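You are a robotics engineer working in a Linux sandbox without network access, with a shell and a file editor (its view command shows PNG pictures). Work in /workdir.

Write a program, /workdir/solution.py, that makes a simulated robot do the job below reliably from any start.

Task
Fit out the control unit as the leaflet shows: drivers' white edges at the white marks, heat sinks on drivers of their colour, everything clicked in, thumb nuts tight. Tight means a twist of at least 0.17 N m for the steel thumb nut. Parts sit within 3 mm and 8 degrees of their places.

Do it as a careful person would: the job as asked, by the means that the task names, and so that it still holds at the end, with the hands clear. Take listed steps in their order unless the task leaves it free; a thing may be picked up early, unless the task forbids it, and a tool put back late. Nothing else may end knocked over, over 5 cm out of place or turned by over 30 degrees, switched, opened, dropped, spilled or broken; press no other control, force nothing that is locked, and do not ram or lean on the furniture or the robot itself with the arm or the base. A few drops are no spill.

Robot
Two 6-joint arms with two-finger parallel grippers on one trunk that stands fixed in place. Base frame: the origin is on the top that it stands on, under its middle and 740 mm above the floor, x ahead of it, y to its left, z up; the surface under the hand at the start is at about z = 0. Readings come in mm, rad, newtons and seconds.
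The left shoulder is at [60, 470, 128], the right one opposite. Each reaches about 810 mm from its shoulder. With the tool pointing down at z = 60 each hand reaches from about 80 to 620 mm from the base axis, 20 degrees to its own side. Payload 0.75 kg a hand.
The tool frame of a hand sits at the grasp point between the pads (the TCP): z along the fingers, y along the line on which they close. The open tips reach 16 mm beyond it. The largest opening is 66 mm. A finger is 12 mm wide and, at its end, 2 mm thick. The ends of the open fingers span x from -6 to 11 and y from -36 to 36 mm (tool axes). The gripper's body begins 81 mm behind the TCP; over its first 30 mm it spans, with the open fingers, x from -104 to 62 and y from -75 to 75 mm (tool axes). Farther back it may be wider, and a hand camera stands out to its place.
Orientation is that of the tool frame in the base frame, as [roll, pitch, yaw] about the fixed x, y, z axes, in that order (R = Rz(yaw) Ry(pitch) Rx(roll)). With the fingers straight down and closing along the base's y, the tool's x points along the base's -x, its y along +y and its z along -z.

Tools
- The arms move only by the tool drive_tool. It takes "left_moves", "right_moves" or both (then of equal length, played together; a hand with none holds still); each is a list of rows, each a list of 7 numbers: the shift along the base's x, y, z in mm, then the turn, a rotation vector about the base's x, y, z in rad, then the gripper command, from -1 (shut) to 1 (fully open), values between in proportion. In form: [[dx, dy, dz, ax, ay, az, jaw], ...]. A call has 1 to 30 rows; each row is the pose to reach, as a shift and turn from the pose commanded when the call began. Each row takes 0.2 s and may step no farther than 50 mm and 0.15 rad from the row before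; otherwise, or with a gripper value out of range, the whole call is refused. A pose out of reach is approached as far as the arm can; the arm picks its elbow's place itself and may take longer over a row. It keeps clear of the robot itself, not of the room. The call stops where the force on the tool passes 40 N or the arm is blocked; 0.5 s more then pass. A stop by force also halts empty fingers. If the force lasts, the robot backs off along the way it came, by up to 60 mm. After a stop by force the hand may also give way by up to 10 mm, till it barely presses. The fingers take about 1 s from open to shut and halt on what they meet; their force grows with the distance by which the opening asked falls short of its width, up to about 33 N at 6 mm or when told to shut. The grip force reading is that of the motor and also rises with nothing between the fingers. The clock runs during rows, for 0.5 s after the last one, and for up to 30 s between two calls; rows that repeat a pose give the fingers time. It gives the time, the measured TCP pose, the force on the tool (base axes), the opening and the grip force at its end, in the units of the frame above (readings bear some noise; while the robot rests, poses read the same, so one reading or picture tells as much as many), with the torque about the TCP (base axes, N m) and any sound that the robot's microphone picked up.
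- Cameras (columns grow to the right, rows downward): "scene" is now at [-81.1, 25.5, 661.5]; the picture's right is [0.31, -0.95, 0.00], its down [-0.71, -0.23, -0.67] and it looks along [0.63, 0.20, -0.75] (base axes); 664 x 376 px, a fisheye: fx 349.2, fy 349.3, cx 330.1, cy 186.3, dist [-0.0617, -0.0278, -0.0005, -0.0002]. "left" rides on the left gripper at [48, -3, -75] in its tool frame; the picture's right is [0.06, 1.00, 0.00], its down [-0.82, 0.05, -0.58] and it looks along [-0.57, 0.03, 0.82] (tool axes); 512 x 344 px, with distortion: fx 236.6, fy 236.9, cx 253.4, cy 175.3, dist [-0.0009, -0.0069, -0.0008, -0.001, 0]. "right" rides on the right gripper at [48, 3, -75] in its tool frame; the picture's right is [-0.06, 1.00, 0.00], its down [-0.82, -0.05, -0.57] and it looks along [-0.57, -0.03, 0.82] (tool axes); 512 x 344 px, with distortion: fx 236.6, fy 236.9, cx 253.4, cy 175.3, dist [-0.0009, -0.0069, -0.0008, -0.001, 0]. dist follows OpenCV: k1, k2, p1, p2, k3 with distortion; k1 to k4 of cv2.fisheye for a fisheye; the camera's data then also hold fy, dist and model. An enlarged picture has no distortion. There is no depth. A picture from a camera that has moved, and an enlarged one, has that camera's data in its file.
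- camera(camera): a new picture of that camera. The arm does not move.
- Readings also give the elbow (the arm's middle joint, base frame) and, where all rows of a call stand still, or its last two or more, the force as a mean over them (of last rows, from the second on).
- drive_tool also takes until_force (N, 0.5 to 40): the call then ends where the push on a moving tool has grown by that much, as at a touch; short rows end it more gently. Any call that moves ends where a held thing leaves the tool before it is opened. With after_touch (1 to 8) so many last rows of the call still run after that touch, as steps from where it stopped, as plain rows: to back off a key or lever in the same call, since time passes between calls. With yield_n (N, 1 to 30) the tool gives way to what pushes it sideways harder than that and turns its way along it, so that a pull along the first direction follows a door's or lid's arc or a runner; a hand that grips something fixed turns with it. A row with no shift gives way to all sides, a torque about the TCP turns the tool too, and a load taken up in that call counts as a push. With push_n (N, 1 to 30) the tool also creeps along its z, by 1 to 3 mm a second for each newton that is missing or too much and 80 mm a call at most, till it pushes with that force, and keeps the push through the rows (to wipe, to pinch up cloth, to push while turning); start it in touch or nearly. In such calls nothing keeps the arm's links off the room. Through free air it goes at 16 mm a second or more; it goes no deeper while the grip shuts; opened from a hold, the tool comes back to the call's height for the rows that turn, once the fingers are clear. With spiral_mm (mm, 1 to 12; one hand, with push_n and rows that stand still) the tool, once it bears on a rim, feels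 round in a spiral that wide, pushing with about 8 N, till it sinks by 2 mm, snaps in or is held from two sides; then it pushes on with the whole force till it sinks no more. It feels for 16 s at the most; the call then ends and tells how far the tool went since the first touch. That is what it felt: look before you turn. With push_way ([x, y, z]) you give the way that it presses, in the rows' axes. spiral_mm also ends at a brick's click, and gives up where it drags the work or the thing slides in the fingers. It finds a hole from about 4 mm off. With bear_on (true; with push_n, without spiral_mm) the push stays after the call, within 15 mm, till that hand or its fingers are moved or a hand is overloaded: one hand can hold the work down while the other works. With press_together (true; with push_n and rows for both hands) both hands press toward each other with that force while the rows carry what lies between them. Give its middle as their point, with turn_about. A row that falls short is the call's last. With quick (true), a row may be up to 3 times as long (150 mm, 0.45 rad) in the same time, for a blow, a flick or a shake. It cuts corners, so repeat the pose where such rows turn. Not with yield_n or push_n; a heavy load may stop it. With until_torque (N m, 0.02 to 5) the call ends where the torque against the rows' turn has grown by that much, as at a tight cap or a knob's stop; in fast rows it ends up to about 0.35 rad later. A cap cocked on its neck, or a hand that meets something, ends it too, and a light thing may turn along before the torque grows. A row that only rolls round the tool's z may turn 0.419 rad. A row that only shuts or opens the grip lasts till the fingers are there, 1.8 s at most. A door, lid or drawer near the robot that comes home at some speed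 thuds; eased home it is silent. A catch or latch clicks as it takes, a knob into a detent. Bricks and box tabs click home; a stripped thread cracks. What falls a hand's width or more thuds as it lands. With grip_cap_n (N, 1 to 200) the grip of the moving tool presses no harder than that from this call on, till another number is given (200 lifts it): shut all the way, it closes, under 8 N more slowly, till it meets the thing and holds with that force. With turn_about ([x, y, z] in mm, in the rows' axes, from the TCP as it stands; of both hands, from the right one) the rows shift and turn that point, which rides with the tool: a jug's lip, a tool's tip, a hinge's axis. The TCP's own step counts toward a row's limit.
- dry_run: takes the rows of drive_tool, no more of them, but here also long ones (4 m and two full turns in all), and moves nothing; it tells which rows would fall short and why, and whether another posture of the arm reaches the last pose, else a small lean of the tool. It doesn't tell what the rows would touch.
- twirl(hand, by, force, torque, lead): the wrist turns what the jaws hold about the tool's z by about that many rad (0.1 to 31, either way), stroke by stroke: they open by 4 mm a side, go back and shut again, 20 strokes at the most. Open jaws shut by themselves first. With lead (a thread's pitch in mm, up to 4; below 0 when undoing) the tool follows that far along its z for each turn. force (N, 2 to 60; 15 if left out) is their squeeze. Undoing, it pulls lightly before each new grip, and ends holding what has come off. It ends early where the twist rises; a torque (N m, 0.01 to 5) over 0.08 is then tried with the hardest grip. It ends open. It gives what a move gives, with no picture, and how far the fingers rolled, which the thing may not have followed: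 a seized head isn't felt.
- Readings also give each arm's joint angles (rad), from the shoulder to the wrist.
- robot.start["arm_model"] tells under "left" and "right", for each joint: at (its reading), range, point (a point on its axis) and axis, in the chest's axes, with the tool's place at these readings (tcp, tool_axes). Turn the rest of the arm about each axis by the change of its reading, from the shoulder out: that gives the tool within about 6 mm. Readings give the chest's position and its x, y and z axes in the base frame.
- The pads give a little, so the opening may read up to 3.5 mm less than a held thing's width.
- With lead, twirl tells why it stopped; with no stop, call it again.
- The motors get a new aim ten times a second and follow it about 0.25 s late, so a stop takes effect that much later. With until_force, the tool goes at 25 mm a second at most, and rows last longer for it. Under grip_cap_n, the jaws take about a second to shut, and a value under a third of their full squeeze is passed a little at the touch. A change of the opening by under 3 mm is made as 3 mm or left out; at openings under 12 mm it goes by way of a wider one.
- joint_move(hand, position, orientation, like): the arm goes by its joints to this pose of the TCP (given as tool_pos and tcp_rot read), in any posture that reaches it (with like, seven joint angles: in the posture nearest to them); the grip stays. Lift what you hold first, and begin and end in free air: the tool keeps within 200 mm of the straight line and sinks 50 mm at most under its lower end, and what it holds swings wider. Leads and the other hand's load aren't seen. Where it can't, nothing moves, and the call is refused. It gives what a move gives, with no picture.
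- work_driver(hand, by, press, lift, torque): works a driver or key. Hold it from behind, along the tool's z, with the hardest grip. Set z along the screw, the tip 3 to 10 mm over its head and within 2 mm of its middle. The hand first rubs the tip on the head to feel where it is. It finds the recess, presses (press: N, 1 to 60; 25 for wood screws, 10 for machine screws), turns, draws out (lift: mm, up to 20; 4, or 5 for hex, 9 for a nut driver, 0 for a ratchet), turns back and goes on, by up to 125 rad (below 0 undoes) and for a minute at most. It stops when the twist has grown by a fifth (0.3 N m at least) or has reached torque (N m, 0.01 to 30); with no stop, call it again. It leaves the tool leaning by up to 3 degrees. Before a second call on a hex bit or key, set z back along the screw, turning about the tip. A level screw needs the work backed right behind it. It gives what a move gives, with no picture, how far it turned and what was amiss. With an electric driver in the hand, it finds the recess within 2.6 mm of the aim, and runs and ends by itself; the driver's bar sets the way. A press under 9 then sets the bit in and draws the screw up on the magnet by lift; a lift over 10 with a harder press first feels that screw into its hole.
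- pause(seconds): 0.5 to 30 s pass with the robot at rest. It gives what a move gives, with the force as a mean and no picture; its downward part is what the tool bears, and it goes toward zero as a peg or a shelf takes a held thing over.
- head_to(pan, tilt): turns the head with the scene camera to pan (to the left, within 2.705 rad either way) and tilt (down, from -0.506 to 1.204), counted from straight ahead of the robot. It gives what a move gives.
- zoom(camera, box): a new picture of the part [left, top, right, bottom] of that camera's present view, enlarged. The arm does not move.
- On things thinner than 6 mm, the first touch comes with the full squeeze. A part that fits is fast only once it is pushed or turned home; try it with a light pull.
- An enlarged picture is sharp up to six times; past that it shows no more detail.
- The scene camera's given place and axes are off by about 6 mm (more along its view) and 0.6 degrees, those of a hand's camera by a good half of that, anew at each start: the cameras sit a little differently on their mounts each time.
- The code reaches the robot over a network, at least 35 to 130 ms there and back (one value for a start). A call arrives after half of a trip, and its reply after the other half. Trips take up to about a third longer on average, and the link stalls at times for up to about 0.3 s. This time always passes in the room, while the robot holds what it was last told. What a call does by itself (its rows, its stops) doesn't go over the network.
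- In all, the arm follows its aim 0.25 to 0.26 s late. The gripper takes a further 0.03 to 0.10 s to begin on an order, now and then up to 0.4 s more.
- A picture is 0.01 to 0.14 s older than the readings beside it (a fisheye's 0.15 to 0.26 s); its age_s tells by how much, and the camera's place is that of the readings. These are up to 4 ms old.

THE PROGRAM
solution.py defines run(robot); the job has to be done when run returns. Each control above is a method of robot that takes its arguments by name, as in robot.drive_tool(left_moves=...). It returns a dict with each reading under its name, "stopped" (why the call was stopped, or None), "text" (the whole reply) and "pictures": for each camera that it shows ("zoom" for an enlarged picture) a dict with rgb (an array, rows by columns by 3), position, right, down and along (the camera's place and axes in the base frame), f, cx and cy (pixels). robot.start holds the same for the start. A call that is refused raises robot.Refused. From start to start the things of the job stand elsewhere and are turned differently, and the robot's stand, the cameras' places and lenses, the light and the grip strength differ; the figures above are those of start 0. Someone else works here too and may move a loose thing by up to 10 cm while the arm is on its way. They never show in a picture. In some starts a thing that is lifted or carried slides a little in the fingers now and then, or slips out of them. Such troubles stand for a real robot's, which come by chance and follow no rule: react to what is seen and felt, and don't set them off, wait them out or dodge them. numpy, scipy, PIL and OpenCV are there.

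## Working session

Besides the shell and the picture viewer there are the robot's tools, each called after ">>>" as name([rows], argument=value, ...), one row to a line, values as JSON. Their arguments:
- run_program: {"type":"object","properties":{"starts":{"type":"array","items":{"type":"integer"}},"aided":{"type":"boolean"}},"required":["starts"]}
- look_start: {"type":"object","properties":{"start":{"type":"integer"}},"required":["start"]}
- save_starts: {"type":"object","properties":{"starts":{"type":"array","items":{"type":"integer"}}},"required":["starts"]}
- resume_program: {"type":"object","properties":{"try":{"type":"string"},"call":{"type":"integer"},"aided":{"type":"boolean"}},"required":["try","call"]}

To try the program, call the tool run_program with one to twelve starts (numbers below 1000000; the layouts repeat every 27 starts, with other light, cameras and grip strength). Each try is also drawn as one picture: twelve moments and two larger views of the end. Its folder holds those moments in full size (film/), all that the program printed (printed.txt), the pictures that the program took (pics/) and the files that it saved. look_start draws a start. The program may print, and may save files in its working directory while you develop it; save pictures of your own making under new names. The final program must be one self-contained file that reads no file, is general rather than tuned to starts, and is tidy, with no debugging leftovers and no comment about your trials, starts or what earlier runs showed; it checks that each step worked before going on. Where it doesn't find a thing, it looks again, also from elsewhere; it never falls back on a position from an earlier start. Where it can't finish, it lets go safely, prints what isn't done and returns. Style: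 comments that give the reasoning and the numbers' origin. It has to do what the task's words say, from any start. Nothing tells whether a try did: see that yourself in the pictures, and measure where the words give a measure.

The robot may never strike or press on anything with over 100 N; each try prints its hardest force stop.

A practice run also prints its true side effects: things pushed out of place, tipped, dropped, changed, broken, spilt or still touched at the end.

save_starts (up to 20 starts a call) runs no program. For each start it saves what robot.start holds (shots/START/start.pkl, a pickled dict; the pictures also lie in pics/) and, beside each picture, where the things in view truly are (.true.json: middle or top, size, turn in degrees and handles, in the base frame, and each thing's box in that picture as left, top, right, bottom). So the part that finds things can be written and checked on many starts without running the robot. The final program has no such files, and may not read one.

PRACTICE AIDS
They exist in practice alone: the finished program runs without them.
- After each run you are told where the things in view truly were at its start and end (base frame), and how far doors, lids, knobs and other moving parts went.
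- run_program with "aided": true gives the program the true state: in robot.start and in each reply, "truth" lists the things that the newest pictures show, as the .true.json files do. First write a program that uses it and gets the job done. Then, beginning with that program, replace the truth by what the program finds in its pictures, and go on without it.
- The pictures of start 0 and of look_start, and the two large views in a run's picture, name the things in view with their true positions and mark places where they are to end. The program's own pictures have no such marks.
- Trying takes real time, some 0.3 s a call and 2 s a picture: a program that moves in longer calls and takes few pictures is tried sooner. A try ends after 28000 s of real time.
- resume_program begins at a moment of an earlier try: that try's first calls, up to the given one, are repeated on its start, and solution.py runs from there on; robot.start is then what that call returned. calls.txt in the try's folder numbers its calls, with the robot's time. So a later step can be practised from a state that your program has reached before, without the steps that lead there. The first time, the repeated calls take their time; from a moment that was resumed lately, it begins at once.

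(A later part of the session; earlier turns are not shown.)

```bash
cd /workdir; sed -n 1,310p src/70_skills.py
```

```text
# ------------------------------------------------------------------ seeing, taking and fitting a part

GOOD = 0.45     # least share of its edges that a thing must show to count as seen; true fits show 0.6 to 0.9
NUT_OPENING = 32
NUT_TWIST = 0.17 + 0.025 + 0.03     # N m: the task's twist, the roll joint's own friction and the reading's noise


class Watcher(Planner):
    """Looks at things from close by, with the hands' cameras."""

    def near(self, point, distance, but=None):
        return [(shape, T) for shape, T in self.bodies(but) if shape.distance(carry(inv(T), [point]))[0] < distance]

    def see_loose(self, arm, part, spread, place=None):
        """Finds a loose part within so many mm of where it is thought to be, or of that place."""
        middle = carry(part.T, part.shape.middle) if place is None else place
        view, hand = arm.look(middle, part.shape.radius + spread + 4), arm.bodies()
        for shape, T in self.racks.items():
            if spread > 15 and nearest(middle[None], [(shape, T)]) < 40:
                loose = [(p.shape, p.T) for p in self.parts if p.T is not None]
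                level = flat(*T[:2, 3], yaw_of(T))
                found = fit(view, shape, level, stiffness([6, 6, 1.5, 0.3, 0.3, 2], level[:3, :3]), 6, loose + hand, hand)
                log('  rack', found.score, found.count, gap(T, found.T))
                if found.score > GOOD and found.count > 60:
                    self.racks[shape] = found.T
        known, spot = self.near(middle, 100 + spread, but=part), spot_under(middle, self.unit)
        propped = nearest(middle[None], known, 200) < part.shape.radius + max(spread - 20, 5)
        best, standing = None, [(UNIT, self.unit), *self.seated(), *self.racks.items()]
        own, others = [] if part.T is None else [[part.T]], [part.usual_poses(spot), part.any_poses(spot)]
        for guesses in others + own if spread > 15 else own + others:
            if best and best.score > (0.68 if propped else 0.55):
                break
            sigmas = [4, 4, 4, 12, 12, 12] if propped or best else [4, 4, 1.5, *[0.1 if part.kind == 'nut' else 1] * 2, 10]
            found = locate(view, part.shape, guesses, spread, sigmas, known, hand, tries=4 + len(guesses) // 50, edges=propped)
            for _ in range(2):
                found.T = fit(view, part.shape, found.T, stiffness(sigmas, found.T[:3, :3]), 1.0, known + hand, hand).T
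            still = fit(view, part.shape, found.T, stiffness([0.1] * 6), 0.1, known + hand, hand)
            # A few edges can fit by chance. Nothing hovers, or lies inside the table or another thing, pins aside.
            points = carry(found.T, part.shape.edge_at)
            body, borne = points[part.shape.edge_at[:, 2] >= 0], min(points[:, 2].min(), nearest(points, standing)) < 9
            found.score = still.score * (still.count > 70 and borne and min(body[:, 2].min() + 3, nearest(body, standing)) > -4.5)
            found.worth = found.score + 0.2 * np.clip(found.share, 0, 1) * (found.score > 0)
            log('  see', part.name, len(guesses), found.score, found.share, carry(found.T, part.shape.middle), 'moved', carry(found.T, part.shape.middle) - middle,
                'tilt', np.arccos(np.abs(found.T[2, :3]).max()) / DEG)
            if best is None or found.worth > best.worth + 0.04:
                best = found
        # A lamp's glare can wash its colours out, so less is asked of a part that shows just where it was seen before.
        T = best.T if part.T is None else part.turned_like(best.T, part.T)
        expected = part.T is not None and norm(carry(T, part.shape.middle) - middle) < 7 and norm(gap(part.T, T)[3:]) < 20 * DEG
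        if best.worth < GOOD + (-0.07 if expected else 0.04) or best.share < (-0.05 if expected or best.score > 0.55 else 0.08):
            part.missed.append(middle)
            return False
        part.T = T
        return True

    def look_from(self, place, distance, number):
        """Takes a free hand to where it sees a place from that distance; another number gives another side."""
        for arm in sorted(self.arms, key=lambda arm: norm(place - SHOULDER[arm.side])):
            postures = [] if arm.held else self.viewpoints(arm, place, distance, 3)
            if postures:
                self.park(self.other(arm))
                arm.open_to(66)
                self.travel(arm, postures[number % len(postures)])
                arm.follow([arm.aim] * 3)
                return arm
        return None

    def inspect(self, part, place, spread=25):
        """Goes and looks for the part within so many mm of a place."""
        place = spot_under(place, self.unit) + [0, 0, 8]
        arm = self.look_from(place, 140 + part.shape.radius + spread, part.misses(place))
        return arm is not None and self.see_loose(arm, part, spread, place)

    def glance(self, part, place):
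        """The spots within 120 mm of a place where something unknown has the part's colours."""
        arm = self.look_from(place, 280, len(part.missed) // 8)
        if arm is None:
            return []
        known = self.near(place, 300, but=part) + arm.bodies()
        spots = Patch(arm.look(place, 125), place, 60, 60, known, 7, False).spots(part.paints)
        log('  glance', place, spots)
        return [spot for spot in spots if nearest(spot[None], [(LEAFLET, self.leaflet), *self.fixed[-1:]]) > 5]

    def search(self, part):
        """Looks for a part that the scene camera has missed: where there are hints of it, then where the arms and the
        unit stand in that camera's way, on the unit and the racks, and at last all over the table."""
        def suspects():
            yield from (hint for hint in part.hints if part.misses(hint) < 2)
            for place in places:
                yield from (spot for spot in self.glance(part, place) if part.misses(spot) < 3)
            yield from (carry(T, (x, 0, 0)) for T in self.racks.values() for x in range(-100, 101, 40))

        part.T, last = None, part.hints[0] if part.hints else np.zeros(3)
        middle = self.unit[:3, 3]
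        places = [place * [1, 1, 0] + [100, 0.3 * place[1], 0] for place in SHOULDER.values()]
        places += [middle + 130 * unit(middle), middle + PCB_TOP * UP] + [T[:3, 3] for T in self.racks.values()]
        places += sorted((np.array([x, y, 0.0]) for x in (30, 200, 370, 540) for y in range(-595, 596, 170)), key=lambda place: norm(place - last))
        if not any(self.inspect(part, place) for place in suspects()):
            raise Trouble(f'the {part.name} is nowhere to be seen')

    def see_held(self, arm, view=None):
        """Finds how the part sits between the fingers. It may have slid along the pads and turned about the line between them."""
        part, T, hand = arm.held, arm.T, arm.bodies()[:1]
        view = view or arm.look(carry(T @ arm.grip, part.shape.corners), 10)
        expected, known = T @ arm.taken, self.near(T[:3, 3], 150) + hand
        if part.kind == 'nut':
            # Its knurls blur its size, so the picture only tells its direction. On the tool's axis, that gives its depth.
            found = best_fit(view, part.shape, [expected @ shift(z=z) for z in (0, -2, 2, -4, 4)],
                             stiffness([0.05, 0.05, 3, 0.1, 0.1, 0.1]), 1.5, known, hand)
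            log('  held nut', found.score, found.count, gap(expected, found.T))
            if found.score < 0.25:
                arm.grasp = arm.grasp._replace(cost=CARRY_ONLY)
            arm.grip = inv(T) @ found.T
            return
        prior = stiffness([1.5, 0.7, 0.8, 1.5, 3, 1.5], arm.taken[:3, :3])

        def turned(angle):
            return T @ shift(*TIP) @ pose(ry(angle * DEG)) @ shift(*-TIP) @ arm.taken

        # Seen from one side, a pose that is turned and nearer fits almost as well as the true one. So each look
        # starts afresh from the grip as it was taken, and another grip has to fit clearly better.
        best = fit(view, part.shape, expected, prior, 1.2, known, hand)
        log('  held', part.name, best.score, best.count, gap(inv(arm.taken), inv(best.T) @ T) / [1, 1, 1, DEG, DEG, DEG], 'opening', arm.opening)
        before = fit(view, part.shape, T @ arm.grip, stiffness([0.03] * 6), 0.1, known, hand)
        log('   before', before.score)
        if arm.grip is not arm.taken and before.score > best.score - 0.03:
            best = before
        if best.score < 0.6:
            fits = [fit(view, part.shape, turned(a), prior / 4, 2.5, known, hand, expected) for a in (0, -7, 7)]
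            fits.append(locate(view, part.shape, [turned(a) for a in range(-40, 41, 8)], 8, [3, 3, 3, 6, 6, 6], known, hand, level=False))
            again = max((fit(view, part.shape, found.T, prior, 1.0, known, hand) for found in fits), key=lambda f: f.score)
            log('  held again', again.score, again.count, gap(inv(arm.taken), inv(again.T) @ T) / [1, 1, 1, DEG, DEG, DEG])
            if again.score > max(best.score + 0.15, 0.5) and again.count > 0.6 * best.count:
                best = again
                arm.hold(part, arm.grasp, part.turned_like(inv(T) @ best.T, arm.taken))
        arm.grip = part.turned_like(inv(T) @ best.T, arm.taken) if best.score > 0.25 else arm.taken

    def see_unit(self, arm, view):
        """Finds the unit from the piece of it in the view. It is light, and may have slid by some mm under a push."""
        def level(T):
            return flat(*T[:2, 3], yaw_of(T))

        hand = arm.bodies()
        found = fit(view, UNIT, self.unit, stiffness([3, 3, 0.7, 0.2, 0.2, 1]), 2.5, self.seated() + hand, hand, level(self.unit), 1000)
        if found.score < 0.55:
            for step_xy in itertools.product((0, -5, 5, -10, 10), repeat=2):
                self.unit, before = shift(*step_xy) @ self.unit, self.unit
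                again = fit(view, UNIT, self.unit, stiffness([8, 8, 0.7, 0.2, 0.2, 3]), 3.5, self.seated() + hand, hand, level(self.unit))
                found, self.unit = max(found, again, key=lambda f: f.score - 0.05 * (f is again)), before
        log('  unit', found.score, found.count, gap(self.unit, found.T) / [1, 1, 1, DEG, DEG, DEG], 'z', found.T[2, 3])
        if found.score < 0.38:
            raise Lost('the unit is not where it was')
        self.unit = found.T

    def see_seated(self, arm, part):
        """The pose of a part that was let go of in its seat, or None if it isn't near there."""
        view = arm.look(carry(self.unit @ part.seat, part.shape.corners), 20)
        self.see_unit(arm, view)
        seat, hand = self.unit @ part.seat, arm.bodies()
        lean = min(5 * DEG, 3 / part.shape.radius)
        starts = [EYE] + [shift(z=1) @ pose(R(side * lean)) for R in (rx, ry) for side in SIDES]
        starts += [] if part.clicked else [shift(z=2.5), shift(z=part.rim)]
        found = best_fit(view, part.shape, [seat @ start for start in starts], stiffness([1, 1, 0.6 if part.clicked else 1.5, 3, 3, 3]),
                         1.5, [(UNIT, self.unit), *self.seated(part), *hand], hand)
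        log('  seated', part.name, found.score, found.count, gap(seat, found.T) / [1, 1, 1, DEG, DEG, DEG])
        return found.T if found.score > 0.4 else None

    def nut_height(self, arm, part):
        """How far above the bridge a nut stands on its stud."""
        view = arm.look(carry(self.unit @ part.seat, (0, 0, NUT_TOP)), 45)
        self.see_unit(arm, view)
        seat, hand = self.unit @ part.seat, arm.bodies()
        found = max((fit(view, part.shape, seat @ shift(z=height), stiffness([0.2, 0.2, 3, 0.1, 0.1, 0.1]), 1.5,
                         [(UNIT, self.unit), *self.seated(part), *hand], hand) for height in (0, 3, 6)), key=lambda f: f.score)
        log('  nut height', found.score, gap(seat, found.T))
        if found.score < 0.2:
            part.seated = False
            raise Lost(f'the {part.name} is not on its stud')
        return gap(seat, found.T)[2]


class Worker(Watcher):
    """Handles the parts."""

    def close_on(self, arm, part, T, grasp, look):
        """Brings the open fingers round the part at T and shuts them. look() gives its pose from close by."""
        # The tips stop 6 mm short of the part's nearest corner for the last look.
        short = TIP[2] - carry(inv(grasp.T), part.shape.corners[np.linalg.norm(part.shape.corners - grasp.T[:3, 3], axis=1) < 50])[:, 2].min(initial=0) + 6
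        for _ in range(3):
            way = (T @ grasp.T)[:3, 2]
            arm.settle(pulled_back(T @ grasp.T, short), way)
            T = look()
            miss = gap(arm.T @ shift(*TIP), pulled_back(T @ grasp.T, short) @ shift(*TIP))
            if norm(miss[:2]) < 3.0 and norm(miss[3:5]) < 4 * DEG and abs(miss[5]) < 6 * DEG:
                break
        target, opening = T @ grasp.T, arm.opening

        def to_go():
            return (carry(target, TIP) - carry(arm.T, TIP)) @ way

        arm.trim(target, way, TIP, 15, 0.7)
        for spare in (3.0, 0.3):
            arm.steer(target, way, TIP, max(to_go() - spare, 0))
        if to_go() > 1.2:
            arm.steer(target, way, TIP, min(to_go(), 3))
        arm.trim(target, way, TIP, 15, 1.3)
        log('  at part', gap(T @ grasp.T, arm.T) / [1, 1, 1, DEG, DEG, DEG], arm.reading('force'))
        if to_go() > 2.5:
            self.let_go(arm, opening, -way)
            raise Trouble(f'the fingers do not get round the {part.name}')
        arm.open_to(0)
        log('  shut', arm.opening, arm.reading('gripper_force'), gap(T @ grasp.T, arm.T) / [1, 1, 1, DEG, DEG, DEG])
        # The pads give by up to 3.5 mm.
        if not max(grasp.width - (4.5 if grasp.cost < ASIDE_ONLY else 12), 1.5) < arm.opening < grasp.width + 2:
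            shut = arm.opening
            self.let_go(arm, opening, -way)
            raise Trouble(f'the fingers shut to {shut} mm on the {part.name}')
        arm.hold(part, grasp, inv(arm.T) @ T)

    def approach(self, option, part, dearer):
        """Goes to where the option begins and looks at the part. Tells whether it is still good, or at most that much dearer."""
        arm, grasp = option.arm, option.grasp
        part.T = option.T
        self.park(self.other(arm))
        arm.open_to(min(option.opening + 20, 66))
        self.travel(arm, arm.solve(arm.within_reach(pulled_back(part.T @ grasp.T, 45))))
        arm.follow([arm.aim] * 2)
        if not self.see_loose(arm, part, 25):
            part.failures[arm.side, grasp.number] += 1
            raise Lost(f'the {part.name} is not where it was')
        again = self.options(arm, part, [part.T], [grasp], 8)
        return bool(again) and again[0].cost < option.cost + dearer and norm(gap(option.T, part.T)[3:]) < 20 * DEG

    def take(self, option, part):
        arm = option.arm

        def look():
            if not self.see_loose(arm, part, 4):
                raise Lost(f'the {part.name} is not where it was')
            return part.T

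        part.failures[arm.side, option.grasp.number] += 1
        arm.open_to(option.opening)
        self.close_on(arm, part, part.T, option.grasp, look)
        if part.kind == 'nut' and option.grasp.cost < CARRY_ONLY:
            self.centre(arm)
        start = arm.T
        arm.glide([shift(z=z) @ start for z in (2, 5, 9, 15, 25)])
        part.failures[arm.side, option.grasp.number] -= 1
        self.see_held(arm)

    def roll_room(self, arm, angles, opening, bodies):
        """The least room that the hand has at these angles of its roll joint."""
        return min(min(self.clearance(arm, np.r_[arm.q[:5], angle], opening, bodies)) for angle in angles)

    def centre(self, arm):
        """Grips a nut that stands on the table again, a quarter turn on. That pushes it onto the axis of the wrist."""
        part, bodies, start, depth = arm.held, self.bodies(), arm.aim, arm.grip[2, 3]
        turns = [turn for turn in (np.pi / 2, -np.pi / 2) if abs(start[5] + turn) < HIGHEST[5]]
        turn = max(turns, key=lambda turn: self.roll_room(arm, start[5] + np.linspace(0, turn, 7), NUT_OPENING, bodies))
        if self.roll_room(arm, start[5] + np.linspace(0, turn, 7), NUT_OPENING, bodies) < 0.5:
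            arm.grasp = arm.grasp._replace(cost=CARRY_ONLY)
            return
        arm.open_to(NUT_OPENING)
        arm.roll_to(start[5] + turn)
        arm.open_to(0)
        arm.hold(part, arm.grasp, pose(arm.grip[:3, :3], (-arm.flange[0, 3], 0, depth)))

    def let_go(self, arm, opening, way):
        """Opens the fingers and draws them off along way."""
        arm.held = None
        arm.open_to(opening)
        start = arm.T
        arm.glide([shift(*way * d) @ start for d in (2, 5, 9, 15, 25, 40, 40)])
        arm.rested()

    def lay_down(self, option):
        arm, part = option.arm, option.arm.held

        def target(height):
            return shift(z=height) @ option.T @ inv(arm.grip)

        def lowest():
            return min(carry(arm.T @ arm.grip, part.shape.corners)[:, 2].min(), carry(arm.T, hand_points(round(arm.opening))[0])[:, 2].min())

        self.park(self.other(arm))
        self.travel(arm, arm.solve(arm.within_reach(target(30))))
        arm.settle(target(10), -UP)
        self.see_held(arm)
        for spare in (3, 0):
            start = arm.T
            arm.glide([shift(z=-d * max(lowest() - spare, 0)) @ start for d in (0.5, 1)])
        part.T = part.resting(option.T[:3, :3], carry(arm.T @ arm.grip, part.shape.middle) * [1, 1, 0])
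        self.let_go(arm, option.opening, UP)

    def hand_over(self, giver, meeting, option):
        """The other hand takes the part from the giver at the meeting pose, by the option's grasp."""
        part, taker, grasp = giver.held, option.arm, option.grasp
        error = EYE     # the two arms' calibrations differ by a little

        def look(spread):
            nonlocal error
            giver.check(self.link.last)
            expected = error @ giver.T @ giver.grip
            view, own = taker.look(carry(expected, part.shape.middle), part.shape.radius + spread + 8), taker.bodies()
            theirs, held = giver.bodies()
            found = fit(view, theirs[0], error @ theirs[1], stiffness([spread] * 3 + [0.5] * 3), spread, [(part.shape, expected), *own], own)
            log('  giver', found.score, found.count, gap(error @ theirs[1], found.T) / [1, 1, 1, DEG, DEG, DEG])
            if found.score > 0.35:
```

```bash
cd /workdir; sed -n 311,604p src/70_skills.py
```

```text
                error = found.T @ inv(theirs[1])
            hands = [(theirs[0], error @ theirs[1]), *own]
            steps = itertools.product((0, -1.5, 1.5, -4, 4)[:3 if found.score > 0.35 and spread < 3 else 5], repeat=2)
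            found = best_fit(view, part.shape, [shift(*view.T[:3, :2] @ s) @ error @ held[1] for s in steps],
                             stiffness([1, 1, 1, 1.5, 1.5, 1.5]), 1.5, hands, hands)
            log('  given', found.score, found.count, gap(error @ held[1], found.T) / [1, 1, 1, DEG, DEG, DEG])
            if found.score < 0.25:
                raise Trouble(f'the {taker.side} hand does not see the {part.name}')
            return found.T

        self.park(taker)
        self.travel(giver, giver.solve(meeting @ inv(giver.grip)))
        giver.follow([giver.aim] * 3)
        self.see_held(giver)
        taker.open_to(max(grasp.width + 12, 15))
        T = giver.T @ giver.grip
        self.travel(taker, taker.solve(pulled_back(T @ grasp.T, 55)))
        taker.follow([taker.aim] * 2)
        self.close_on(taker, part, look(6), grasp, lambda: look(2))
        self.let_go(giver, giver.grasp.width + 12, -giver.T[:3, 2])
        taker.glide([pulled_back(taker.T, d) for d in (5, 15, 30)])
        self.see_held(taker)

    def line_up(self, arm, seat):
        """Brings the held part to where a dip takes it into the mouth of its seat, which is given in the unit's frame."""
        part, mouth = arm.held, max(arm.held.rim - 1, 0)

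        def target(height):
            return self.unit @ shift(z=height) @ seat @ inv(arm.grip)

        def miss():
            q = arm.dipped(arm.q, arm.grip[:3, 3], carry(self.unit @ seat, (0, 0, mouth))[2])
            log('  miss', gap(self.unit @ shift(z=mouth) @ seat, arm.place(q) @ arm.grip) / [1, 1, 1, DEG, DEG, DEG], self.height(arm, seat) - part.rim)
            return gap(self.unit @ shift(z=mouth) @ seat, arm.place(q) @ arm.grip)

        self.park(self.other(arm))
        self.travel(arm, arm.solve(arm.within_reach(target(part.rim + 33))))
        for turn in range(5):
            off = miss()
            if not turn or norm(off[:2]) > 3.5 or norm(off[3:5]) > (1 + 0.5 * turn) * DEG or self.height(arm, seat) < part.rim + 2:
                level = carry(self.unit @ seat, (0, 0, part.rim + 7))[2]
                arm.settle(arm.place(arm.dipped(arm.solve(target(mouth)), arm.grip[:3, 3], level)), -UP)
            arm.trim(target(mouth), -UP, arm.grip[:3, 3], part.shape.radius, 0.35 if turn else 1, self.height(arm, seat) - mouth)
            view = arm.look(carry(self.unit @ seat, [(0, 0, 0), (0, 0, part.rim + 20)]), part.shape.radius + 16)
            self.see_unit(arm, view)
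            self.see_held(arm, view)
            if not self.still_fits(arm, seat):
                raise Trouble(f'the {part.name} has slid in the fingers')
            off = miss()
            if norm(off[:2]) + abs(off[5]) * part.shape.radius < 0.8 and norm(off[3:5]) < (1.5 + 0.5 * turn) * DEG:
                return

    def still_fits(self, arm, seat):
        """Whether the part can be set in as it is now held; the last 2.5 mm can be pressed afterwards."""
        height = arm.held.rim if arm.held.kind == 'nut' else 2.5
        return arm.grasp.cost < CARRY_ONLY and self.options(arm, arm.held, [self.unit @ shift(z=height) @ seat],
                                                            [arm.grasp._replace(T=inv(arm.grip))], arm.held.rim + 5.5 - height)

    def press(self, arm, point, forces):
        """Presses down with that point of the tool, harder step by step, until something snaps."""
        heard = len(self.link.sounds)
        for force in forces:
            try:
                arm.follow([arm.q + SHOULDER_JOINT * friction(arm.q) + arm.leaning(-UP * force, carry(arm.T, point))] * 3)
            except Stopped:
                break
            log('    press', force, arm.reading('force'), carry(arm.T, TIP))
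            if self.link.snapped(heard) or norm(arm.reading('force')) > 35:
                break

    def height(self, arm, seat):
        return gap(self.unit @ seat, arm.T @ arm.grip)[2]

    def feel_in(self, arm, seat):
        """Lowers the part past the rim of its seat. Where it bears on the rim, it is lifted and tried a little aside."""
        part, point, heard = arm.held, arm.grip[:3, 3], len(self.link.sounds)
        probes = [np.zeros(3)] + [1.5 * rz(k * np.pi / 3)[:, 0] for k in (0, 3, 1, 4, 2, 5)]
        # A nut's depth in the fingers is unsure, so a first touch beside the hole finds the stud's top.
        probes, top = ([4 * np.eye(3)[arm.grasp.axis], probes[0], *probes], -np.inf) if part.kind == 'nut' else (probes, part.rim)

        def astray():
            # A nut that bears on one side of its stud slides off it, and sinks beside it.
            return norm(gap(self.unit @ seat, arm.T @ arm.grip)[:2]) * (part.kind == 'nut')

        def below(level):
            log('  height', gap(self.unit @ seat, arm.T @ arm.grip) / [1, 1, 1, DEG, DEG, DEG], arm.reading('force'))
            return (self.height(arm, seat) < level and astray() < 4) or self.link.snapped(heard)

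        for k, probe in enumerate(probes):
            if k and norm(gap(self.unit @ seat, arm.T @ arm.grip)[3:5]) > 4 * DEG:
                break
            for _ in range(4):
                if k and self.height(arm, seat) < top + 1.5:
                    arm.dip(point, self.height(arm, seat) - top - 4, 0)
            if probe.any() or k:
                arm.trim(self.unit @ seat @ shift(*probe) @ shift(z=part.rim) @ inv(arm.grip), -UP, point, part.shape.radius, 0.3,
                         self.height(arm, seat) - part.rim)
            arm.dip(point, max(self.height(arm, seat) - part.rim, 0), 4)
            if not below(top - 1.8):
                arm.dip(point, 0, 6)
            if below(top - 1.8) or not part.rim:
                return
            touch = self.height(arm, seat)
            if top > -np.inf and astray() < 2.2:
                arm.rock(point, 8)
                if below(touch - 1):
                    return
            top = max(top, touch)
        self.give_up(arm)

    def give_up(self, arm):
        """After two such tries the part is laid down and taken anew."""
        arm.grasp = arm.grasp._replace(cost=arm.grasp.cost + CARRY_ONLY / 2)
        raise Trouble(f'the {arm.held.name} does not go in')

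    def leave(self, arm, opening):
        """Lets go of a part in its seat."""
        arm.held.seated = True
        arm.relax()
        self.let_go(arm, opening, UP)

    def click_in(self, option, seat):
        arm, part, heard = option.arm, option.arm.held, len(self.link.sounds)
        point = arm.grip[:3, 3]

        def stalled():
            # The sockets' funnels end about 3 mm above the seat, and their catches are 2 mm above it.
            return part.rim and self.height(arm, seat) > 2.6 and not self.link.snapped(heard)

        try:
            self.feel_in(arm, seat)
            if stalled():
                arm.dip(point, 0, 8)
            # Pins bind in a funnel rather than slide down it; rocking walks them down.
            for force in (8, 10, 10, 12, 12, 14, 14):
                if stalled():
                    arm.rock(point, force)
                    log('  height', gap(self.unit @ seat, arm.T @ arm.grip) / [1, 1, 1, DEG, DEG, DEG], arm.reading('force'))
            if not self.link.snapped(heard):
                self.press(arm, point, (8, 13, 18) if self.height(arm, seat) > 4 else (8, 13, 18, 22, 26))
            if stalled():
                self.give_up(arm)
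        except Trouble:
            if not self.link.snapped(heard):
                raise
        part.clicked = self.link.snapped(heard)
        log('  sounds', self.link.sounds[heard:])
        self.leave(arm, option.opening)
        self.finish(arm, part)

    def finish(self, arm, part):
        """Checks a part that was left in its seat, and presses it home if it has not clicked or is not level."""
        for turn in range(4):
            T = self.see_seated(arm, part)
            seat = self.unit @ part.seat
            off = gap(seat, seat if T is None else T)
            if part.clicked and T is not None and norm(off[:3]) < (2, 2.5, 3, 3)[turn] and norm(off[3:]) < (4.5, 6, 8, 8)[turn] * DEG:
                break
            pokes = [o for a in self.arms for o in self.options(a, part, [seat], pokes_of(part, off[3:]), 12)]
            if turn == 3 - part.clicked or not pokes or norm(off[:2]) > 2.5 or off[2] > max(part.rim - 1, 3.5):
                break
            arm = self.poke(part, min(pokes, key=lambda o: o.cost + 5 * (o.arm is not arm)), off[2])
        # What has clicked holds fast: pulling at it would only drag the unit.
        part.fitted = part.clicked
        if not part.fitted:
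            part.seated, part.T = False, seat if T is None else T
            raise Trouble(f'the {part.name} has not clicked in')

    def poke(self, part, option, height):
        """Presses down, with the shut fingertips, a part that stands so much too high."""
        arm, target = option.arm, shift(z=height) @ option.T @ option.grasp.T

        def drop():
            return (carry(arm.T, TIP) - carry(target, TIP))[2]

        self.park(self.other(arm))
        self.travel(arm, arm.solve(arm.within_reach(shift(z=30) @ target)))
        arm.open_to(0)
        arm.settle(shift(z=8) @ target, -UP)
        arm.trim(target, -UP, TIP, 5, 0.5, drop())
        heard = len(self.link.sounds)
        arm.dip(TIP, drop(), 5)
        self.press(arm, TIP, (8, 14) if part.clicked else (8, 14, 20, 26, 32))
        part.clicked |= self.link.snapped(heard)
        arm.relax()
        self.let_go(arm, 0, UP)
        arm.open_to(36)
        return arm

    def set_on_studs(self, option, seat):
        arm, part = option.arm, option.arm.held
        self.feel_in(arm, seat)
        for _ in range(5):
            arm.steer(self.unit @ seat @ inv(arm.grip), -UP, arm.grip[:3, 3], np.clip(self.height(arm, seat) + 1, 0, 5))
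            log('  height', gap(self.unit @ seat, arm.T @ arm.grip) / [1, 1, 1, DEG, DEG, DEG], arm.reading('force'))
        self.press(arm, arm.grip[:3, 3], (4, 8))
        self.leave(arm, option.opening)
        self.check_bridge(arm, part)

    def check_bridge(self, arm, part):
        T = self.see_seated(arm, part)
        seat = self.unit @ part.seat
        part.fitted = T is not None and np.abs(carry(inv(seat) @ T, part.shape.corners) - part.shape.corners).max() < 3
        if not part.fitted:
            part.seated, part.T = False, seat if T is None else T
            raise Trouble(f'the {part.name} has not gone down on the studs')

    def screw_on(self, option, seat):
        arm, part = option.arm, option.arm.held
        self.feel_in(arm, seat)
        arm.held, part.seated = None, True
        self.tighten(arm, part)

    def return_to(self, part):
        """Goes on with a part that was left in its seat when a mishap came in between."""
        options = self.fittings(part)
        if not options:
            raise Trouble(f'no hand reaches the {part.name}')
        arm, seat = options[0].arm, inv(self.unit) @ options[0].T
        point, level = TIP * [0, 0, 1], carry(options[0].T, (0, 0, 6.5))[2]

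        def target():
            return self.unit @ seat @ options[0].grasp.T

        self.park(self.other(arm))
        arm.open_to(NUT_OPENING + 6)
        self.travel(arm, arm.dipped(arm.solve(target()), point, level + 50))
        if part.kind != 'nut':
            arm.follow([arm.aim] * 2)
            return (self.check_bridge if part.kind == 'bridge' else self.finish)(arm, part)
        for height in (45, 20):
            arm.come_in(arm.place(arm.dipped(arm.solve(target()), point, level + height)), -UP)
            self.nut_height(arm, part)
        arm.trim(target(), -UP, point, 15, 0.7, carry(arm.T, point)[2] - level)
        arm.dip(point, carry(arm.T, point)[2] - level, 0)
        arm.open_to(0)
        self.tighten(arm, part)

    def tighten(self, arm, part):
        """Runs the nut down with the roll joint alone, while the other joints stay stuck where they are. Strokes of
        three quarters of a turn, or of one where there is no room, make each grip square to the last: so the
        fingers keep the hand centred. The pads slip at about 0.25 N m, and that is the twist the nut gets."""
        def tips():
            return carry(inv(self.unit @ part.seat) @ arm.T, TIP)[2]

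        def twist(angle, **options):
            return -arm.T[:3, 2] @ arm.roll_to(angle, **options)[f'{arm.side}_ft_torque']

        def tight():
            # The nut keeps the highest twist; two readings of it guard against their noise.
            return len(twists) > 1 and np.mean(sorted(twists)[-2:]) > NUT_TWIST

        def keep_height(low, high):
            # While the shoulder sticks, more is asked of it.
            extra = 0
            for _ in range(6):
                before = tips()
                if not low < before < high:
                    arm.dip(TIP, before - 7 + np.copysign(extra, before - 7), 0, arm.aim)
                    extra = extra + 2 if abs(tips() - before) < 1 else 0

        opening, around = NUT_OPENING + 6, [(LEAFLET, self.leaflet), (HAND_BODY, self.other(arm).T)]
        strokes = [(-2.5, 1.5 * np.pi - 2.5)] + [(arm.q[5] + a, arm.q[5] + a + np.pi / 2) for a in np.linspace(-np.pi / 2, 0, 5)]
        first, last = max(strokes, key=lambda s: min(self.roll_room(arm, np.linspace(s[0], s[1] + 0.6, 20), opening, around), 6)
                          - 9 * (s[0] < -2.8 or s[1] > 2.3))
        twists = []
        arm.relax()
        # Its M6 thread goes 1 mm a turn and has 6 mm to go.
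        for _ in range(round(9 * 2 * np.pi / (last - first))):
            if not arm.rests or not 19 < arm.opening < 26:
                break
            # Unless the hand leans on it, the nut draws the light unit up off the table or turns it.
            arm.dip(TIP, 0, 4, arm.aim)
            try:
                twist(max(last, arm.aim[5]), until_torque=0.15)
            except Stopped as stop:
                if 'torque' not in str(stop):
                    raise
                arm.dip(TIP, 0, 5)
                while len(twists) < 3 or (len(twists) < 6 and not tight()):
                    twists.append(twist(arm.aim[5] + 0.1))
                log('  twists', np.array(twists), tips())
                break
            log('  stroke', tips(), carry(inv(self.unit @ part.seat) @ arm.T, [0, 0, 16])[:2], arm.q[5], arm.opening)
            arm.follow([np.where(SHOULDER_JOINT, arm.q, arm.aim)] * 2)
            arm.open_to(opening)
            # The tips go back up the nut's side, clear of the bridge. A stretched arm also rises or sinks as it rolls.
            keep_height(4, 12)
            arm.follow([np.r_[np.where(SHOULDER_JOINT, arm.q, arm.aim)[:5], angle] for angle in (arm.aim[5], first)])
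            keep_height(4, 10)
            arm.open_to(0)
        arm.relax()
        self.let_go(arm, opening, UP)
        part.fitted = self.nut_height(arm, part) < 2.5 and tight()
```

```bash
cd /workdir; cat src/60_room.py src/65_grasps.py
```

```text
# ------------------------------------------------------------------ where everything is, and moving through it

def nearest(points, bodies, beyond=60.0):
    """Least distance of the points from the (shape, pose) pairs, or beyond if that is less."""
    for shape, T in bodies:
        local = (points - T[:3, 3]) @ T[:3, :3]
        local = local[((local > shape.low - beyond) & (local < shape.high + beyond)).all(1)]
        if len(local):
            beyond = min(beyond, shape.distance(local).min())
    return beyond


class Room:
    """The arms, the unit, the parts and what stands about."""

    def __init__(self, robot):
        self.link = Link(robot)
        self.arms = [Arm(self.link, side, robot.start['pictures'][side]) for side in SHOULDER]
        self.parts = parts_in_order()
        self.unit = self.leaflet = None
        self.racks = {}                 # shape: pose
        self.fixed = [(ARM_BASE, shift(*place[:2])) for place in SHOULDER.values()] + [(HEAD_POST, EYE)]

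    def other(self, arm):
        return self.arms[arm is self.arms[0]]

    def holder(self, part):
        return next((arm for arm in self.arms if arm.held is part), None)

    def seated(self, but=None):
        return [(part.shape, self.unit @ part.seat) for part in self.parts if part.seated and part is not but]

    def bodies(self, but=None):
        """All that stands on the table."""
        loose = [(part.shape, part.T) for part in self.parts if part.T is not None and part is not but]
        return [(UNIT, self.unit), (LEAFLET, self.leaflet), *self.racks.items(), *self.seated(but), *loose, *self.fixed]

    def clearance(self, arm, q, opening, bodies, load=None):
        """How near the fingers with their load come to the bodies, and how near the rest of the arm comes to
        them or to the table."""
        T = arm.place(q)
        on_fingers, on_hand = (carry(T, points) for points in hand_points(round(opening)))
        if load is not None:
            on_fingers = np.vstack([on_fingers, carry(T, load)])
        elbow = SHOULDER[arm.side] + UPPER_ARM * (rz(q[0]) @ ry(q[1] + ELBOW_BEND))[:, 2]
        forearm = np.linspace(elbow, carry(T, (0, 0, -HAND)), 12)
        # A stud could pass between the hand's points, so the unit's corners are tried against the hand too.
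        studs = carry(self.unit, [(side * POST_X, BACK_ROW, STUD_TOP) for side in SIDES])
        return nearest(on_fingers, bodies, 30), min(nearest(on_hand, bodies), on_hand[:, 2].min(), nearest(studs, [(HAND_BODY, T)]),
                                                    nearest(forearm, [(LEAFLET, self.leaflet)], 130) - 65)

    def home(self, arm, waist):
        """Joint angles with the hand drawn in and high up, where it can turn freely."""
        q = arm.solve(pose(DOWN, SHOULDER[arm.side] * [1, 1, 0] + [230, 0, 260]))
        return np.r_[waist, q[1:5], 0.0]

    def travel(self, arm, goal):
        """Takes the hand to the goal, as high as it has to go over what lies between; by way of home if need be."""
        other = self.other(arm)
        bodies = self.bodies() + [(HAND_BODY, other.T), *other.bodies()]
        load = None if arm.held is None else carry(arm.grip, arm.held.shape.edge_at[::12])
        opening, start = max(arm.opening, 33 * (arm.jaw + 1)), arm.q

        def raised(q, rise):
            return np.clip(q + wrap(arm.solve(arm.within_reach(shift(z=rise) @ arm.place(q))) - q), *ENDS) if rise else q

        def room_at(q):
            points = carry(arm.place(q), TIP[None] if load is None else np.vstack([TIP, load]))
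            return min(*self.clearance(arm, q, opening, bodies, load), points[:, 2].min() - 5)

        def over(stations):
            """The way through the stations, raised where it is tight, and the least room along it."""
            line = [start]
            for a, b in zip(stations, stations[1:]):
                steps = max(np.abs(b - a).max() / 0.12, norm(arm.place(a)[:3, 3] - arm.place(b)[:3, 3]) / 25)
                line += list(np.linspace(a, b, int(steps) + 2)[1:])
            rises = [next((rise for rise in range(0, 160, 15) if room_at(raised(q, rise)) > 18), 0) for q in line]
            # The hand trails its aim by more than a row, so it goes up two rows early and comes down two late.
            rises = [max(rises[max(k - 2, 0):k + 3]) for k in range(len(line))]
            middle = [raised(q, rise) for q, rise in zip(line, rises)]
            up = [raised(start, rise) for rise in range(15, rises[0], 15)]
            down = [raised(goal, rise) for rise in range(0, rises[-1], 15)][::-1]
            return [*up, *middle[:1] * 2, *middle[1:], *middle[-1:], *down], min(map(room_at, middle + up[1:] + down[:-2]))

        here, there = (np.r_[self.home(arm, q[0])[:5], q[5]] for q in (start, goal))
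        enough, tried = min(15, room_at(start) - 2, room_at(goal) - 2), []
        for stations in ([start, goal], [start, there, goal], [start, here, goal], [start, here, there, goal]):
            tried.append(over(stations))
            if tried[-1][1] > max(enough, 5):
                break
        way, room = max(tried, key=lambda entry: entry[1])
        log('  travel', arm.side, len(tried), len(way), room)
        if room < min(enough, 3):
            raise Trouble(f'the {arm.side} hand has no free way')
        arm.aim, arm.bias = arm.aim + arm.bias, np.zeros(6)
        arm.follow(way)

    def park(self, arm):
        """Out of the way of the other arm."""
        if abs(arm.q[0]) > 0.1 or norm(arm.q[1:5] - self.home(arm, 0)[1:5]) > 0.2:
            self.travel(arm, np.r_[self.home(arm, 0)[:5], arm.q[5]])

    # -------------------------------------------------------------- the scene camera

    def plan_view(self):
        """A plan of the table, taken with both arms swung out of the picture."""
        for arm in self.arms:
            if self.unit is not None:
                self.park(arm)
            arm.follow([self.home(arm, 0.9 * np.sign(SHOULDER[arm.side][1]))])
        self.link.do('head_to', pan=0.0, tilt=1.0)
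        lens = self.link.robot.camera(camera='scene')['pictures']['scene']
        corners = [[(x, y, 0) for x in xs for y in (y0, y0 + 360)] for xs in ((-40, 310), (280, 680)) for y0 in (-660, -340, -20, 300)]
        plan = stitched(lens, [self.link.zoom('scene', scene_box(lens, points)) for points in corners])
        for arm in self.arms:
            arm.follow([self.home(arm, 0)])
        return plan

    def survey(self):
        """Finds the unit, what stands about and every part that is still loose."""
        survey = Survey(self.plan_view())
        for shape, T in self.fixed:
            survey.explain(shape, T, wholly=shape is HEAD_POST, doubt=12)
        self.unit = survey.unit([part for part in self.parts if part.seated])
        for shape, T in [(UNIT, self.unit), *self.seated()]:
            survey.explain(shape, T)
        self.leaflet = survey.leaflet()
        survey.explain(LEAFLET, self.leaflet, wholly=True, doubt=8)
        self.racks = dict(survey.racks())
        for shape, T in self.racks.items():
            survey.explain(shape, T)
        loose = [part for part in self.parts if not part.seated and not self.holder(part)]
        for part in loose:
            part.T = None
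            if part.kind == 'bridge':
                found = survey.best(part.shape, survey.peaks(part.colour, 100, BRIDGE_TOP, 2), 2, 60)
                if found and found.share > 0.3:
                    survey.explain(part.shape, found.T)
                    part.T = found.T
        survey.drop_clutter()
        survey.parts([part for part in loose if part.kind != 'bridge'], self.unit)

    # -------------------------------------------------------------- calibration

    def calibrate_eye(self, arm):
        """Finds how the camera really sits on the hand from the fingers that it sees."""
        tool = inv(arm.mount)
        prior = adjoint(tool).T @ stiffness([2.5, 2.5, 4, 0.2, 0.2, 0.2]) @ adjoint(tool)
        for width in (66, 20):
            arm.open_to(width)
            view = arm.look(carry(arm.T, [TIP + [0, side * width / 2, -10] for side in SIDES]), 16)
            view.T = EYE
            found = max((fit(view, fingers(round(arm.opening, 1)), shift(z=depth) @ tool, prior, reach, expected=tool)
                         for depth, reach in ((0, 1), (0, 5), (-5, 4), (5, 4))), key=lambda f: f.score)
            log('eye', arm.side, found.score, gap(inv(arm.mount), found.T))
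            if found.score > 0.35:
                tool, prior = found.T, prior + found.info
                arm.eye = inv(tool)

    def viewpoints(self, arm, point, distance, count):
        """Postures that show a point well from about that distance and differ as much as they can."""
        random, bodies, postures = np.random.default_rng(0), self.bodies(), []
        for _ in range(600):
            # The fingers leave free the part of the picture that lies less than 25 degrees off their direction.
            R = rotation([*random.uniform(-0.75, 0.75, 2), 0]) @ DOWN @ rz(random.uniform(-np.pi, np.pi))
            camera = point - random.uniform(0.89, 1.11) * distance * R @ ry(-16 * DEG)[:, 2]
            q = arm.solve(pose(R, camera - R @ arm.eye[:3, 3]))
            if slack(q) > 0.15 and camera[2] > point[2] + 0.73 * distance and np.greater(self.clearance(arm, q, 66, bodies), (29, 50)).all():
                if cast(bodies, camera, unit(point - camera)[None])[0][0] > norm(point - camera) - 35:
                    postures.append(q)
        if not postures:
            return []
        chosen = [min(postures, key=lambda q: abs(q[3]) + abs(q[4] - 1.3) + abs(q[5]))]
        while len(chosen) < min(count, len(postures)):
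            chosen.append(max(postures, key=lambda q: min(norm((q - c) * [1, 2, 2, 2, 2, 0.6]) for c in chosen)))
        return chosen

    def calibrate_arm(self, arm):
        """The joints read up to 5 degrees wrong. Views of the unit from several postures tell by how much."""
        arm.open_to(66)
        middle = shift(z=PCB_TOP)
        for q in sorted(self.viewpoints(arm, carry(self.unit, middle[:3, 3]), 243, 7), key=lambda q: q[5]):
            self.travel(arm, q)
            arm.follow([q] * 3)
            view = arm.look(carry(self.unit, middle[:3, 3]), 125)
            found = locate(view, UNIT, [self.unit @ pose(rz(a * DEG)) for a in (-8, -4, 0, 4, 8)], 50, [30, 30, 20, 5, 5, 8],
                           blind=arm.bodies(), level=False, tries=3)
            found = fit(view, UNIT, found.T, stiffness([30, 30, 30, 5, 5, 5]), 3, arm.bodies(), arm.bodies(), most=1200)
            log('unit view', arm.side, found.score, found.count, gap(self.unit, found.T))
            if found.score > 0.45:
                arm.sights.append((arm.q, inv(arm.T) @ found.T @ middle, self.unit @ middle))
                arm.calibrate()
        if len(arm.sights) < 4:
            raise Trouble(f'the {arm.side} hand has too few good views of the unit')
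        self.park(arm)

    def set_up(self):
        for arm in self.arms:
            # Drawing in first keeps the hand clear of whatever stands in front of it.
            arm.follow([np.r_[arm.q[0], self.home(arm, 0)[1:5], arm.q[5]], self.home(arm, 0)])
            self.calibrate_eye(arm)
        self.survey()
        for arm in self.arms[::-1]:
            self.calibrate_arm(arm)

# ------------------------------------------------------------------ ways to hold the parts

# T is the tool's pose in the part's frame; axis is the part's axis along which the fingers close.
Grasp = collections.namedtuple('Grasp', 'number T axis width upright cost')
# A way to work on a part that has the pose T, with the fingers opened so far.
Option = collections.namedtuple('Option', 'cost arm grasp T opening')

# For each kind: closing axis, the box whose two faces the pads may take, and a cost. The fuses, the relay and
# the blocks leave their upper ends free when held by their narrow sides: that is where the other hand takes them.
# Grasps that cost CARRY_ONLY or more are not for fitting, those of ASIDE_ONLY only for laying a part elsewhere.
CARRY_ONLY, ASIDE_ONLY = 20, 40
PINCHES = {
    'driver': [(0, (18, 25, 0, 5.4), 0), (1, (18, 25, 0, 5.6), 4), (2, (18, 25, -5.8, CHIP_TOP), ASIDE_ONLY)],
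    'sink': [(1, (14, 14, 0, 13), 0), (0, (14, 14, 0, 13), 1), (2, (14, 14, 0, 13), CARRY_ONLY)],
    'fuse': [(0, (4.4, 18, 0, 12.4), 0), (1, (4.6, 18.2, 0, 9), CARRY_ONLY), (2, (4.6, 18, -6.6, 12.4), ASIDE_ONLY)],
    'relay': [(0, (14, 28, 0, 24), 0), (1, (14, 28, 0, 18), CARRY_ONLY), (2, (14, 28, -5.8, 24), ASIDE_ONLY)],
    'block': [(0, (12, 22, 0, 15), 0), (1, (12, 22, 0, 11), CARRY_ONLY), (2, (12, 22, -7.8, 15), ASIDE_ONLY)],
    'bridge': [(1, (40, 50, 0, BRIDGE_TOP), 0)],
    'nut': [(axis, (23.6, 23.6, 0, NUT_TOP), 0 if axis < 2 else ASIDE_ONLY) for axis in range(3)],
    'fan': [(axis, (40, 40, 0, 15), 0) for axis in (0, 1)] + [(2, (40, 40, 0, 15), CARRY_ONLY)],
}
HANDS_APART = 20.0
DEEPEST, SPARE = 9.5, 0.8       # how far the tips go down a face at most, and how far they stay from its end


@functools.cache
def grasps_of(kind):
    """The hand may tilt about the line between its pads. If it comes askew, the pads turn the part as they shut."""
    grasps = []
    for axis, (width, depth, low, high), cost in PINCHES[kind]:
        size, middle = np.array([width, depth, high - low]), np.array([0, 0, (low + high) / 2])
        for k, sign, flip, tilt, skew in itertools.product(np.delete(range(3), axis), SIDES, SIDES, np.arange(-48, 49, 8) * DEG, (0, -0.35, 0.35)):
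            straight = sign * np.eye(3)[k]
            closing = rotation(skew * straight)[:, axis]
            z = rotation(tilt * closing) @ straight
            R = np.column_stack([np.cross(flip * closing, z), flip * closing, z])
            # Of a tilted tip, the lower corner counts; the pad's middle stays on the middle of the face.
            deep = min(DEEPEST, size[k] - SPARE - 5 * abs(np.sin(tilt)))
            tip = middle + straight * (0.7 * deep - size[k] / 2) + z * 0.3 * deep / np.cos(tilt)
            # A nut must lie on the axis that the wrist rolls about.
            T = pose(R, tip - R @ (TIP * [kind != 'nut', 1, 1]))
            awkward = abs(tilt) / DEG * 0.12 + max(abs(tilt) / DEG - 32, 0) * 0.3 + CARRY_ONLY * (kind == 'nut' and tilt != 0 and not cost)
            grasps.append(Grasp(len(grasps), T, axis, size[axis] + 20 * abs(skew), straight[2] < 0,
                                (ASIDE_ONLY + 10 if skew else cost) + awkward))
    return grasps


def pokes_of(part, lean):
    """Like grasps, but with the shut fingertips on its top, across a heat sink's fins. A part that has wedged
    askew comes free when its higher end is pressed; lean is its turn about its x and y."""
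    uphill = np.clip(np.array([-lean[1], lean[0]]) / (4 * DEG), -1, 1)
    top = np.r_[uphill * np.maximum(part.shape.high[:2] - [4, 5], 0), part.shape.high[2]]
    return [grasp._replace(T=pose(grasp.T[:3, :3], top - grasp.T[:3, :3] @ TIP), width=0.0)
            for grasp in grasps_of(part.kind) if grasp.upright and grasp.axis == 0 and grasp.cost < CARRY_ONLY]


def pulled_back(T, distance):
    return T @ shift(z=-distance)


@functools.cache
def hands_apart(kind, first, second):
    """The room between two hands that hold a part by these of its grasps; 0 if their fingers would touch."""
    a, b = grasps_of(kind)[first], grasps_of(kind)[second]
    if nearest(carry(b.T, hand_points(round(b.width + 6))[0]), [(fingers(round(a.width)), a.T)], 5) < 0:
        return 0.0
    return min(nearest(carry(p.T, np.vstack(hand_points(round(p.width + 10)))), [(HAND_BODY, q.T)]) for p, q in ((a, b), (b, a)))


class Planner(Room):
    def options(self, arm, part, twins, grasps, rise):
        """The ways in which the arm can work on the part at one of its twin poses and rise straight up from there, best first."""
        bodies = [(shape, at) for shape, at in self.bodies(but=part) if norm(carry(at, shape.middle) - twins[0][:3, 3]) < shape.radius + 400]
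        # Far from the unit the arm's heights are some mm off; the table is then as low as the part seems to lie.
        found, floor = [], min(carry(twins[0], part.shape.corners)[:, 2].min(), 0)
        for twin, grasp in itertools.product(twins, grasps):
            tool = twin @ grasp.T
            lean = np.arccos(np.clip(-tool[2, 2], -1, 1))
            if lean > 60 * DEG:
                continue
            q, above = arm.solve(tool), arm.solve(shift(z=rise) @ tool)
            free = min(slack(q), slack(above))
            if free < 0 or abs(q[5] - above[5]) > 1:
                continue
            for play, cost in ((5.0, 0), (2.5, 3)):
                opening = max(grasp.width + 2 * play, 13)
                fingers_room, hand_room = self.clearance(arm, q, opening, bodies)
                fingers_room = min(fingers_room, carry(tool, hand_points(round(opening))[0])[:, 2].min() - floor + 0.3)
                if fingers_room > 0.4 and hand_room > 5 and arm.allowed(tool, 3):
                    cost += 6 * (not arm.allowed(tool, 11)) + 4 * part.failures[arm.side, grasp.number]
                    cost += grasp.cost + lean / DEG * 0.05 + 25 * max(0.25 - free, 0) + 0.3 * max(25 - hand_room, 0) + 0.1 * abs(q[5])
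                    found.append(Option(cost, arm, grasp, twin, opening))
                    break
        return sorted(found, key=lambda option: option.cost)

    def fittings(self, part):
        """The ways to set the part into its seat. A nut is turned about the tool's axis, so the hand can't tilt against
        it; where no arm reaches its stud upright, both lean a little, which the pads take up."""
        seat, grasps = self.unit @ part.seat, [grasp for grasp in grasps_of(part.kind) if grasp.upright and grasp.cost < CARRY_ONLY]
        for lean in range(8) if part.kind == 'nut' else (0,):
            found = []
            for arm in self.arms:
                R = rotation(lean * DEG * unit(np.cross(UP, SHOULDER[arm.side] - seat[:3, 3]))) @ seat[:3, :3]
                found += self.options(arm, part, part.twins(pose(R, seat[:3, 3])), grasps, part.rim + 11)
            if found:
                break
        return sorted(found, key=lambda option: option.cost)

    def takings(self, part, T, limit=ASIDE_ONLY):
        twins, grasps = part.twins(T)[:3] if part.kind == 'nut' else [T], [grasp for grasp in grasps_of(part.kind) if grasp.cost < limit]
        return sorted((option for arm in self.arms for option in self.options(arm, part, twins, grasps, 8)), key=lambda option: option.cost)

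    def meeting(self, part, giver, given, taker, taken):
        """A pose in the air at which one hand can take the part from the other, given the two grasps."""
        a, b = given.T[:3, 2], taken.T[:3, 2]
        apart = unit(a - b)
        down = unit(a + b) if norm(a + b) > 0.1 else given.T[:3, 0]
        own, across = np.column_stack([apart, down, np.cross(apart, down)]), unit(SHOULDER[taker.side] - SHOULDER[giver.side])
        found, bodies = [], self.bodies(but=part)
        for x, y, z, yaw, swing in itertools.product((170, 230, 290), (-90, 0, 90), (90, 150, 210), (-0.5, 0, 0.5), np.arange(-1.2, 1.3, 0.4)):
            R = rz(yaw) @ ry(swing) @ np.column_stack([across, -UP, np.cross(across, -UP)]) @ own.T
            T = pose(R, (x, y, z))
            postures = giver.solve(T @ given.T), taker.solve(T @ taken.T), taker.solve(pulled_back(T @ taken.T, 60))
            free = min(map(slack, postures))
            if free > 0.08:
                found.append((z / 60 + abs(swing) + abs(yaw) + 15 * max(0.35 - free, 0), T, postures))
        for cost, T, postures in sorted(found, key=lambda entry: entry[0])[:60]:
            if all(min(self.clearance(arm, q, 40, bodies)) > 25 for arm, q in zip((giver, taker, taker), postures)):
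                return T
        return None

    def route(self, part, takings, fittings):
        """The best way from one of the takings to the seat: (taking, meeting or None, fitting), or None if there is none."""
        pairs = sorted(itertools.product(takings, fittings), key=lambda pair: pair[0].cost + pair[1].cost)
        for taking, fitting in pairs:
            if taking.arm is fitting.arm and taking.grasp is fitting.grasp:
                return taking, None, fitting
        # What stands upright is better laid down within the other arm's reach than passed on in the air.
        crossed = [(taking, fitting, hands_apart(part.kind, taking.grasp.number, fitting.grasp.number)) for taking, fitting in pairs
                   if taking.arm is not fitting.arm and taking.grasp.axis != fitting.grasp.axis and not taking.grasp.upright]
        crossed.sort(key=lambda entry: entry[0].cost + entry[1].cost + 0.3 * max(HANDS_APART + 15 - entry[2], 0))
        for taking, fitting, _ in [entry for entry in crossed if entry[2] > HANDS_APART][:8]:
            meeting = self.meeting(part, taking.arm, taking.grasp, fitting.arm, fitting.grasp)
            if meeting is not None:
                return taking, meeting, fitting
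        return None

    def free_poses(self, part, T, hand):
        """Poses on free spots between the arms: on the side that is lowest at T, then on those it usually lies on,
        and at last just as it hangs in a hand that points along hand and is turned upright."""
        bodies = self.bodies(but=part)
        upper = np.abs(T[2, :3]).argmax()
        sides = [(upper, np.sign(T[2, upper]))] + ([(0, 1), (0, -1)] if part.lying else [(2, 1)])
        for up in [sign * T[:3, axis] for axis, sign in dict.fromkeys(sides)] + [-hand]:
            level, rests = Rotation.align_vectors([UP], [up])[0].as_matrix() @ T[:3, :3], []
            for yaw in np.arange(12) * np.pi / 6:
                spots = []
                for x, y in itertools.product(range(120, 440, 25), range(-200, 201, 25)):
                    rest = part.resting(rz(yaw) @ level, (x, y, 0))
                    room = nearest(carry(rest, part.shape.edge_at[::25]), bodies, 45)
                    if room > 12:
                        spots.append((np.hypot(x - 180, 2.5 * y) / 10 - room + norm(gap(T, rest)[3:]), rest))
                spots.sort(key=lambda entry: entry[0])
                rests += spots[:24:8]
            yield from (rest for _, rest in sorted(rests, key=lambda entry: entry[0]))

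    def detour(self, part, takings, fittings):
        """A way to take the part and to lay it down where a route begins, or failing that anywhere: (taking, laying) or None."""
        def layings(taking, rest):
            # If the fingertips reach past the part, it is let go of that much above the table.
            rest = rest @ inv(takings[0].T) @ taking.T
            below = -carry(rest @ taking.grasp.T, hand_points(round(taking.grasp.width + 10))[0])[:, 2].min()
            return self.options(taking.arm, part, [shift(z=max(below + 1, 0)) @ rest], [taking.grasp], 8)

        anywhere = None
        for rest in self.free_poses(part, takings[0].T, (takings[0].T @ takings[0].grasp.T)[:3, 2]) if takings else ():
            ways = [(taking, laying) for taking in takings[:40] for laying in layings(taking, rest)]
            if ways:
                way = min(ways, key=lambda way: way[0].cost + way[1].cost)
                anywhere = anywhere or way
                if self.route(part, self.takings(part, rest), fittings):
                    return way
        return anywhere
```

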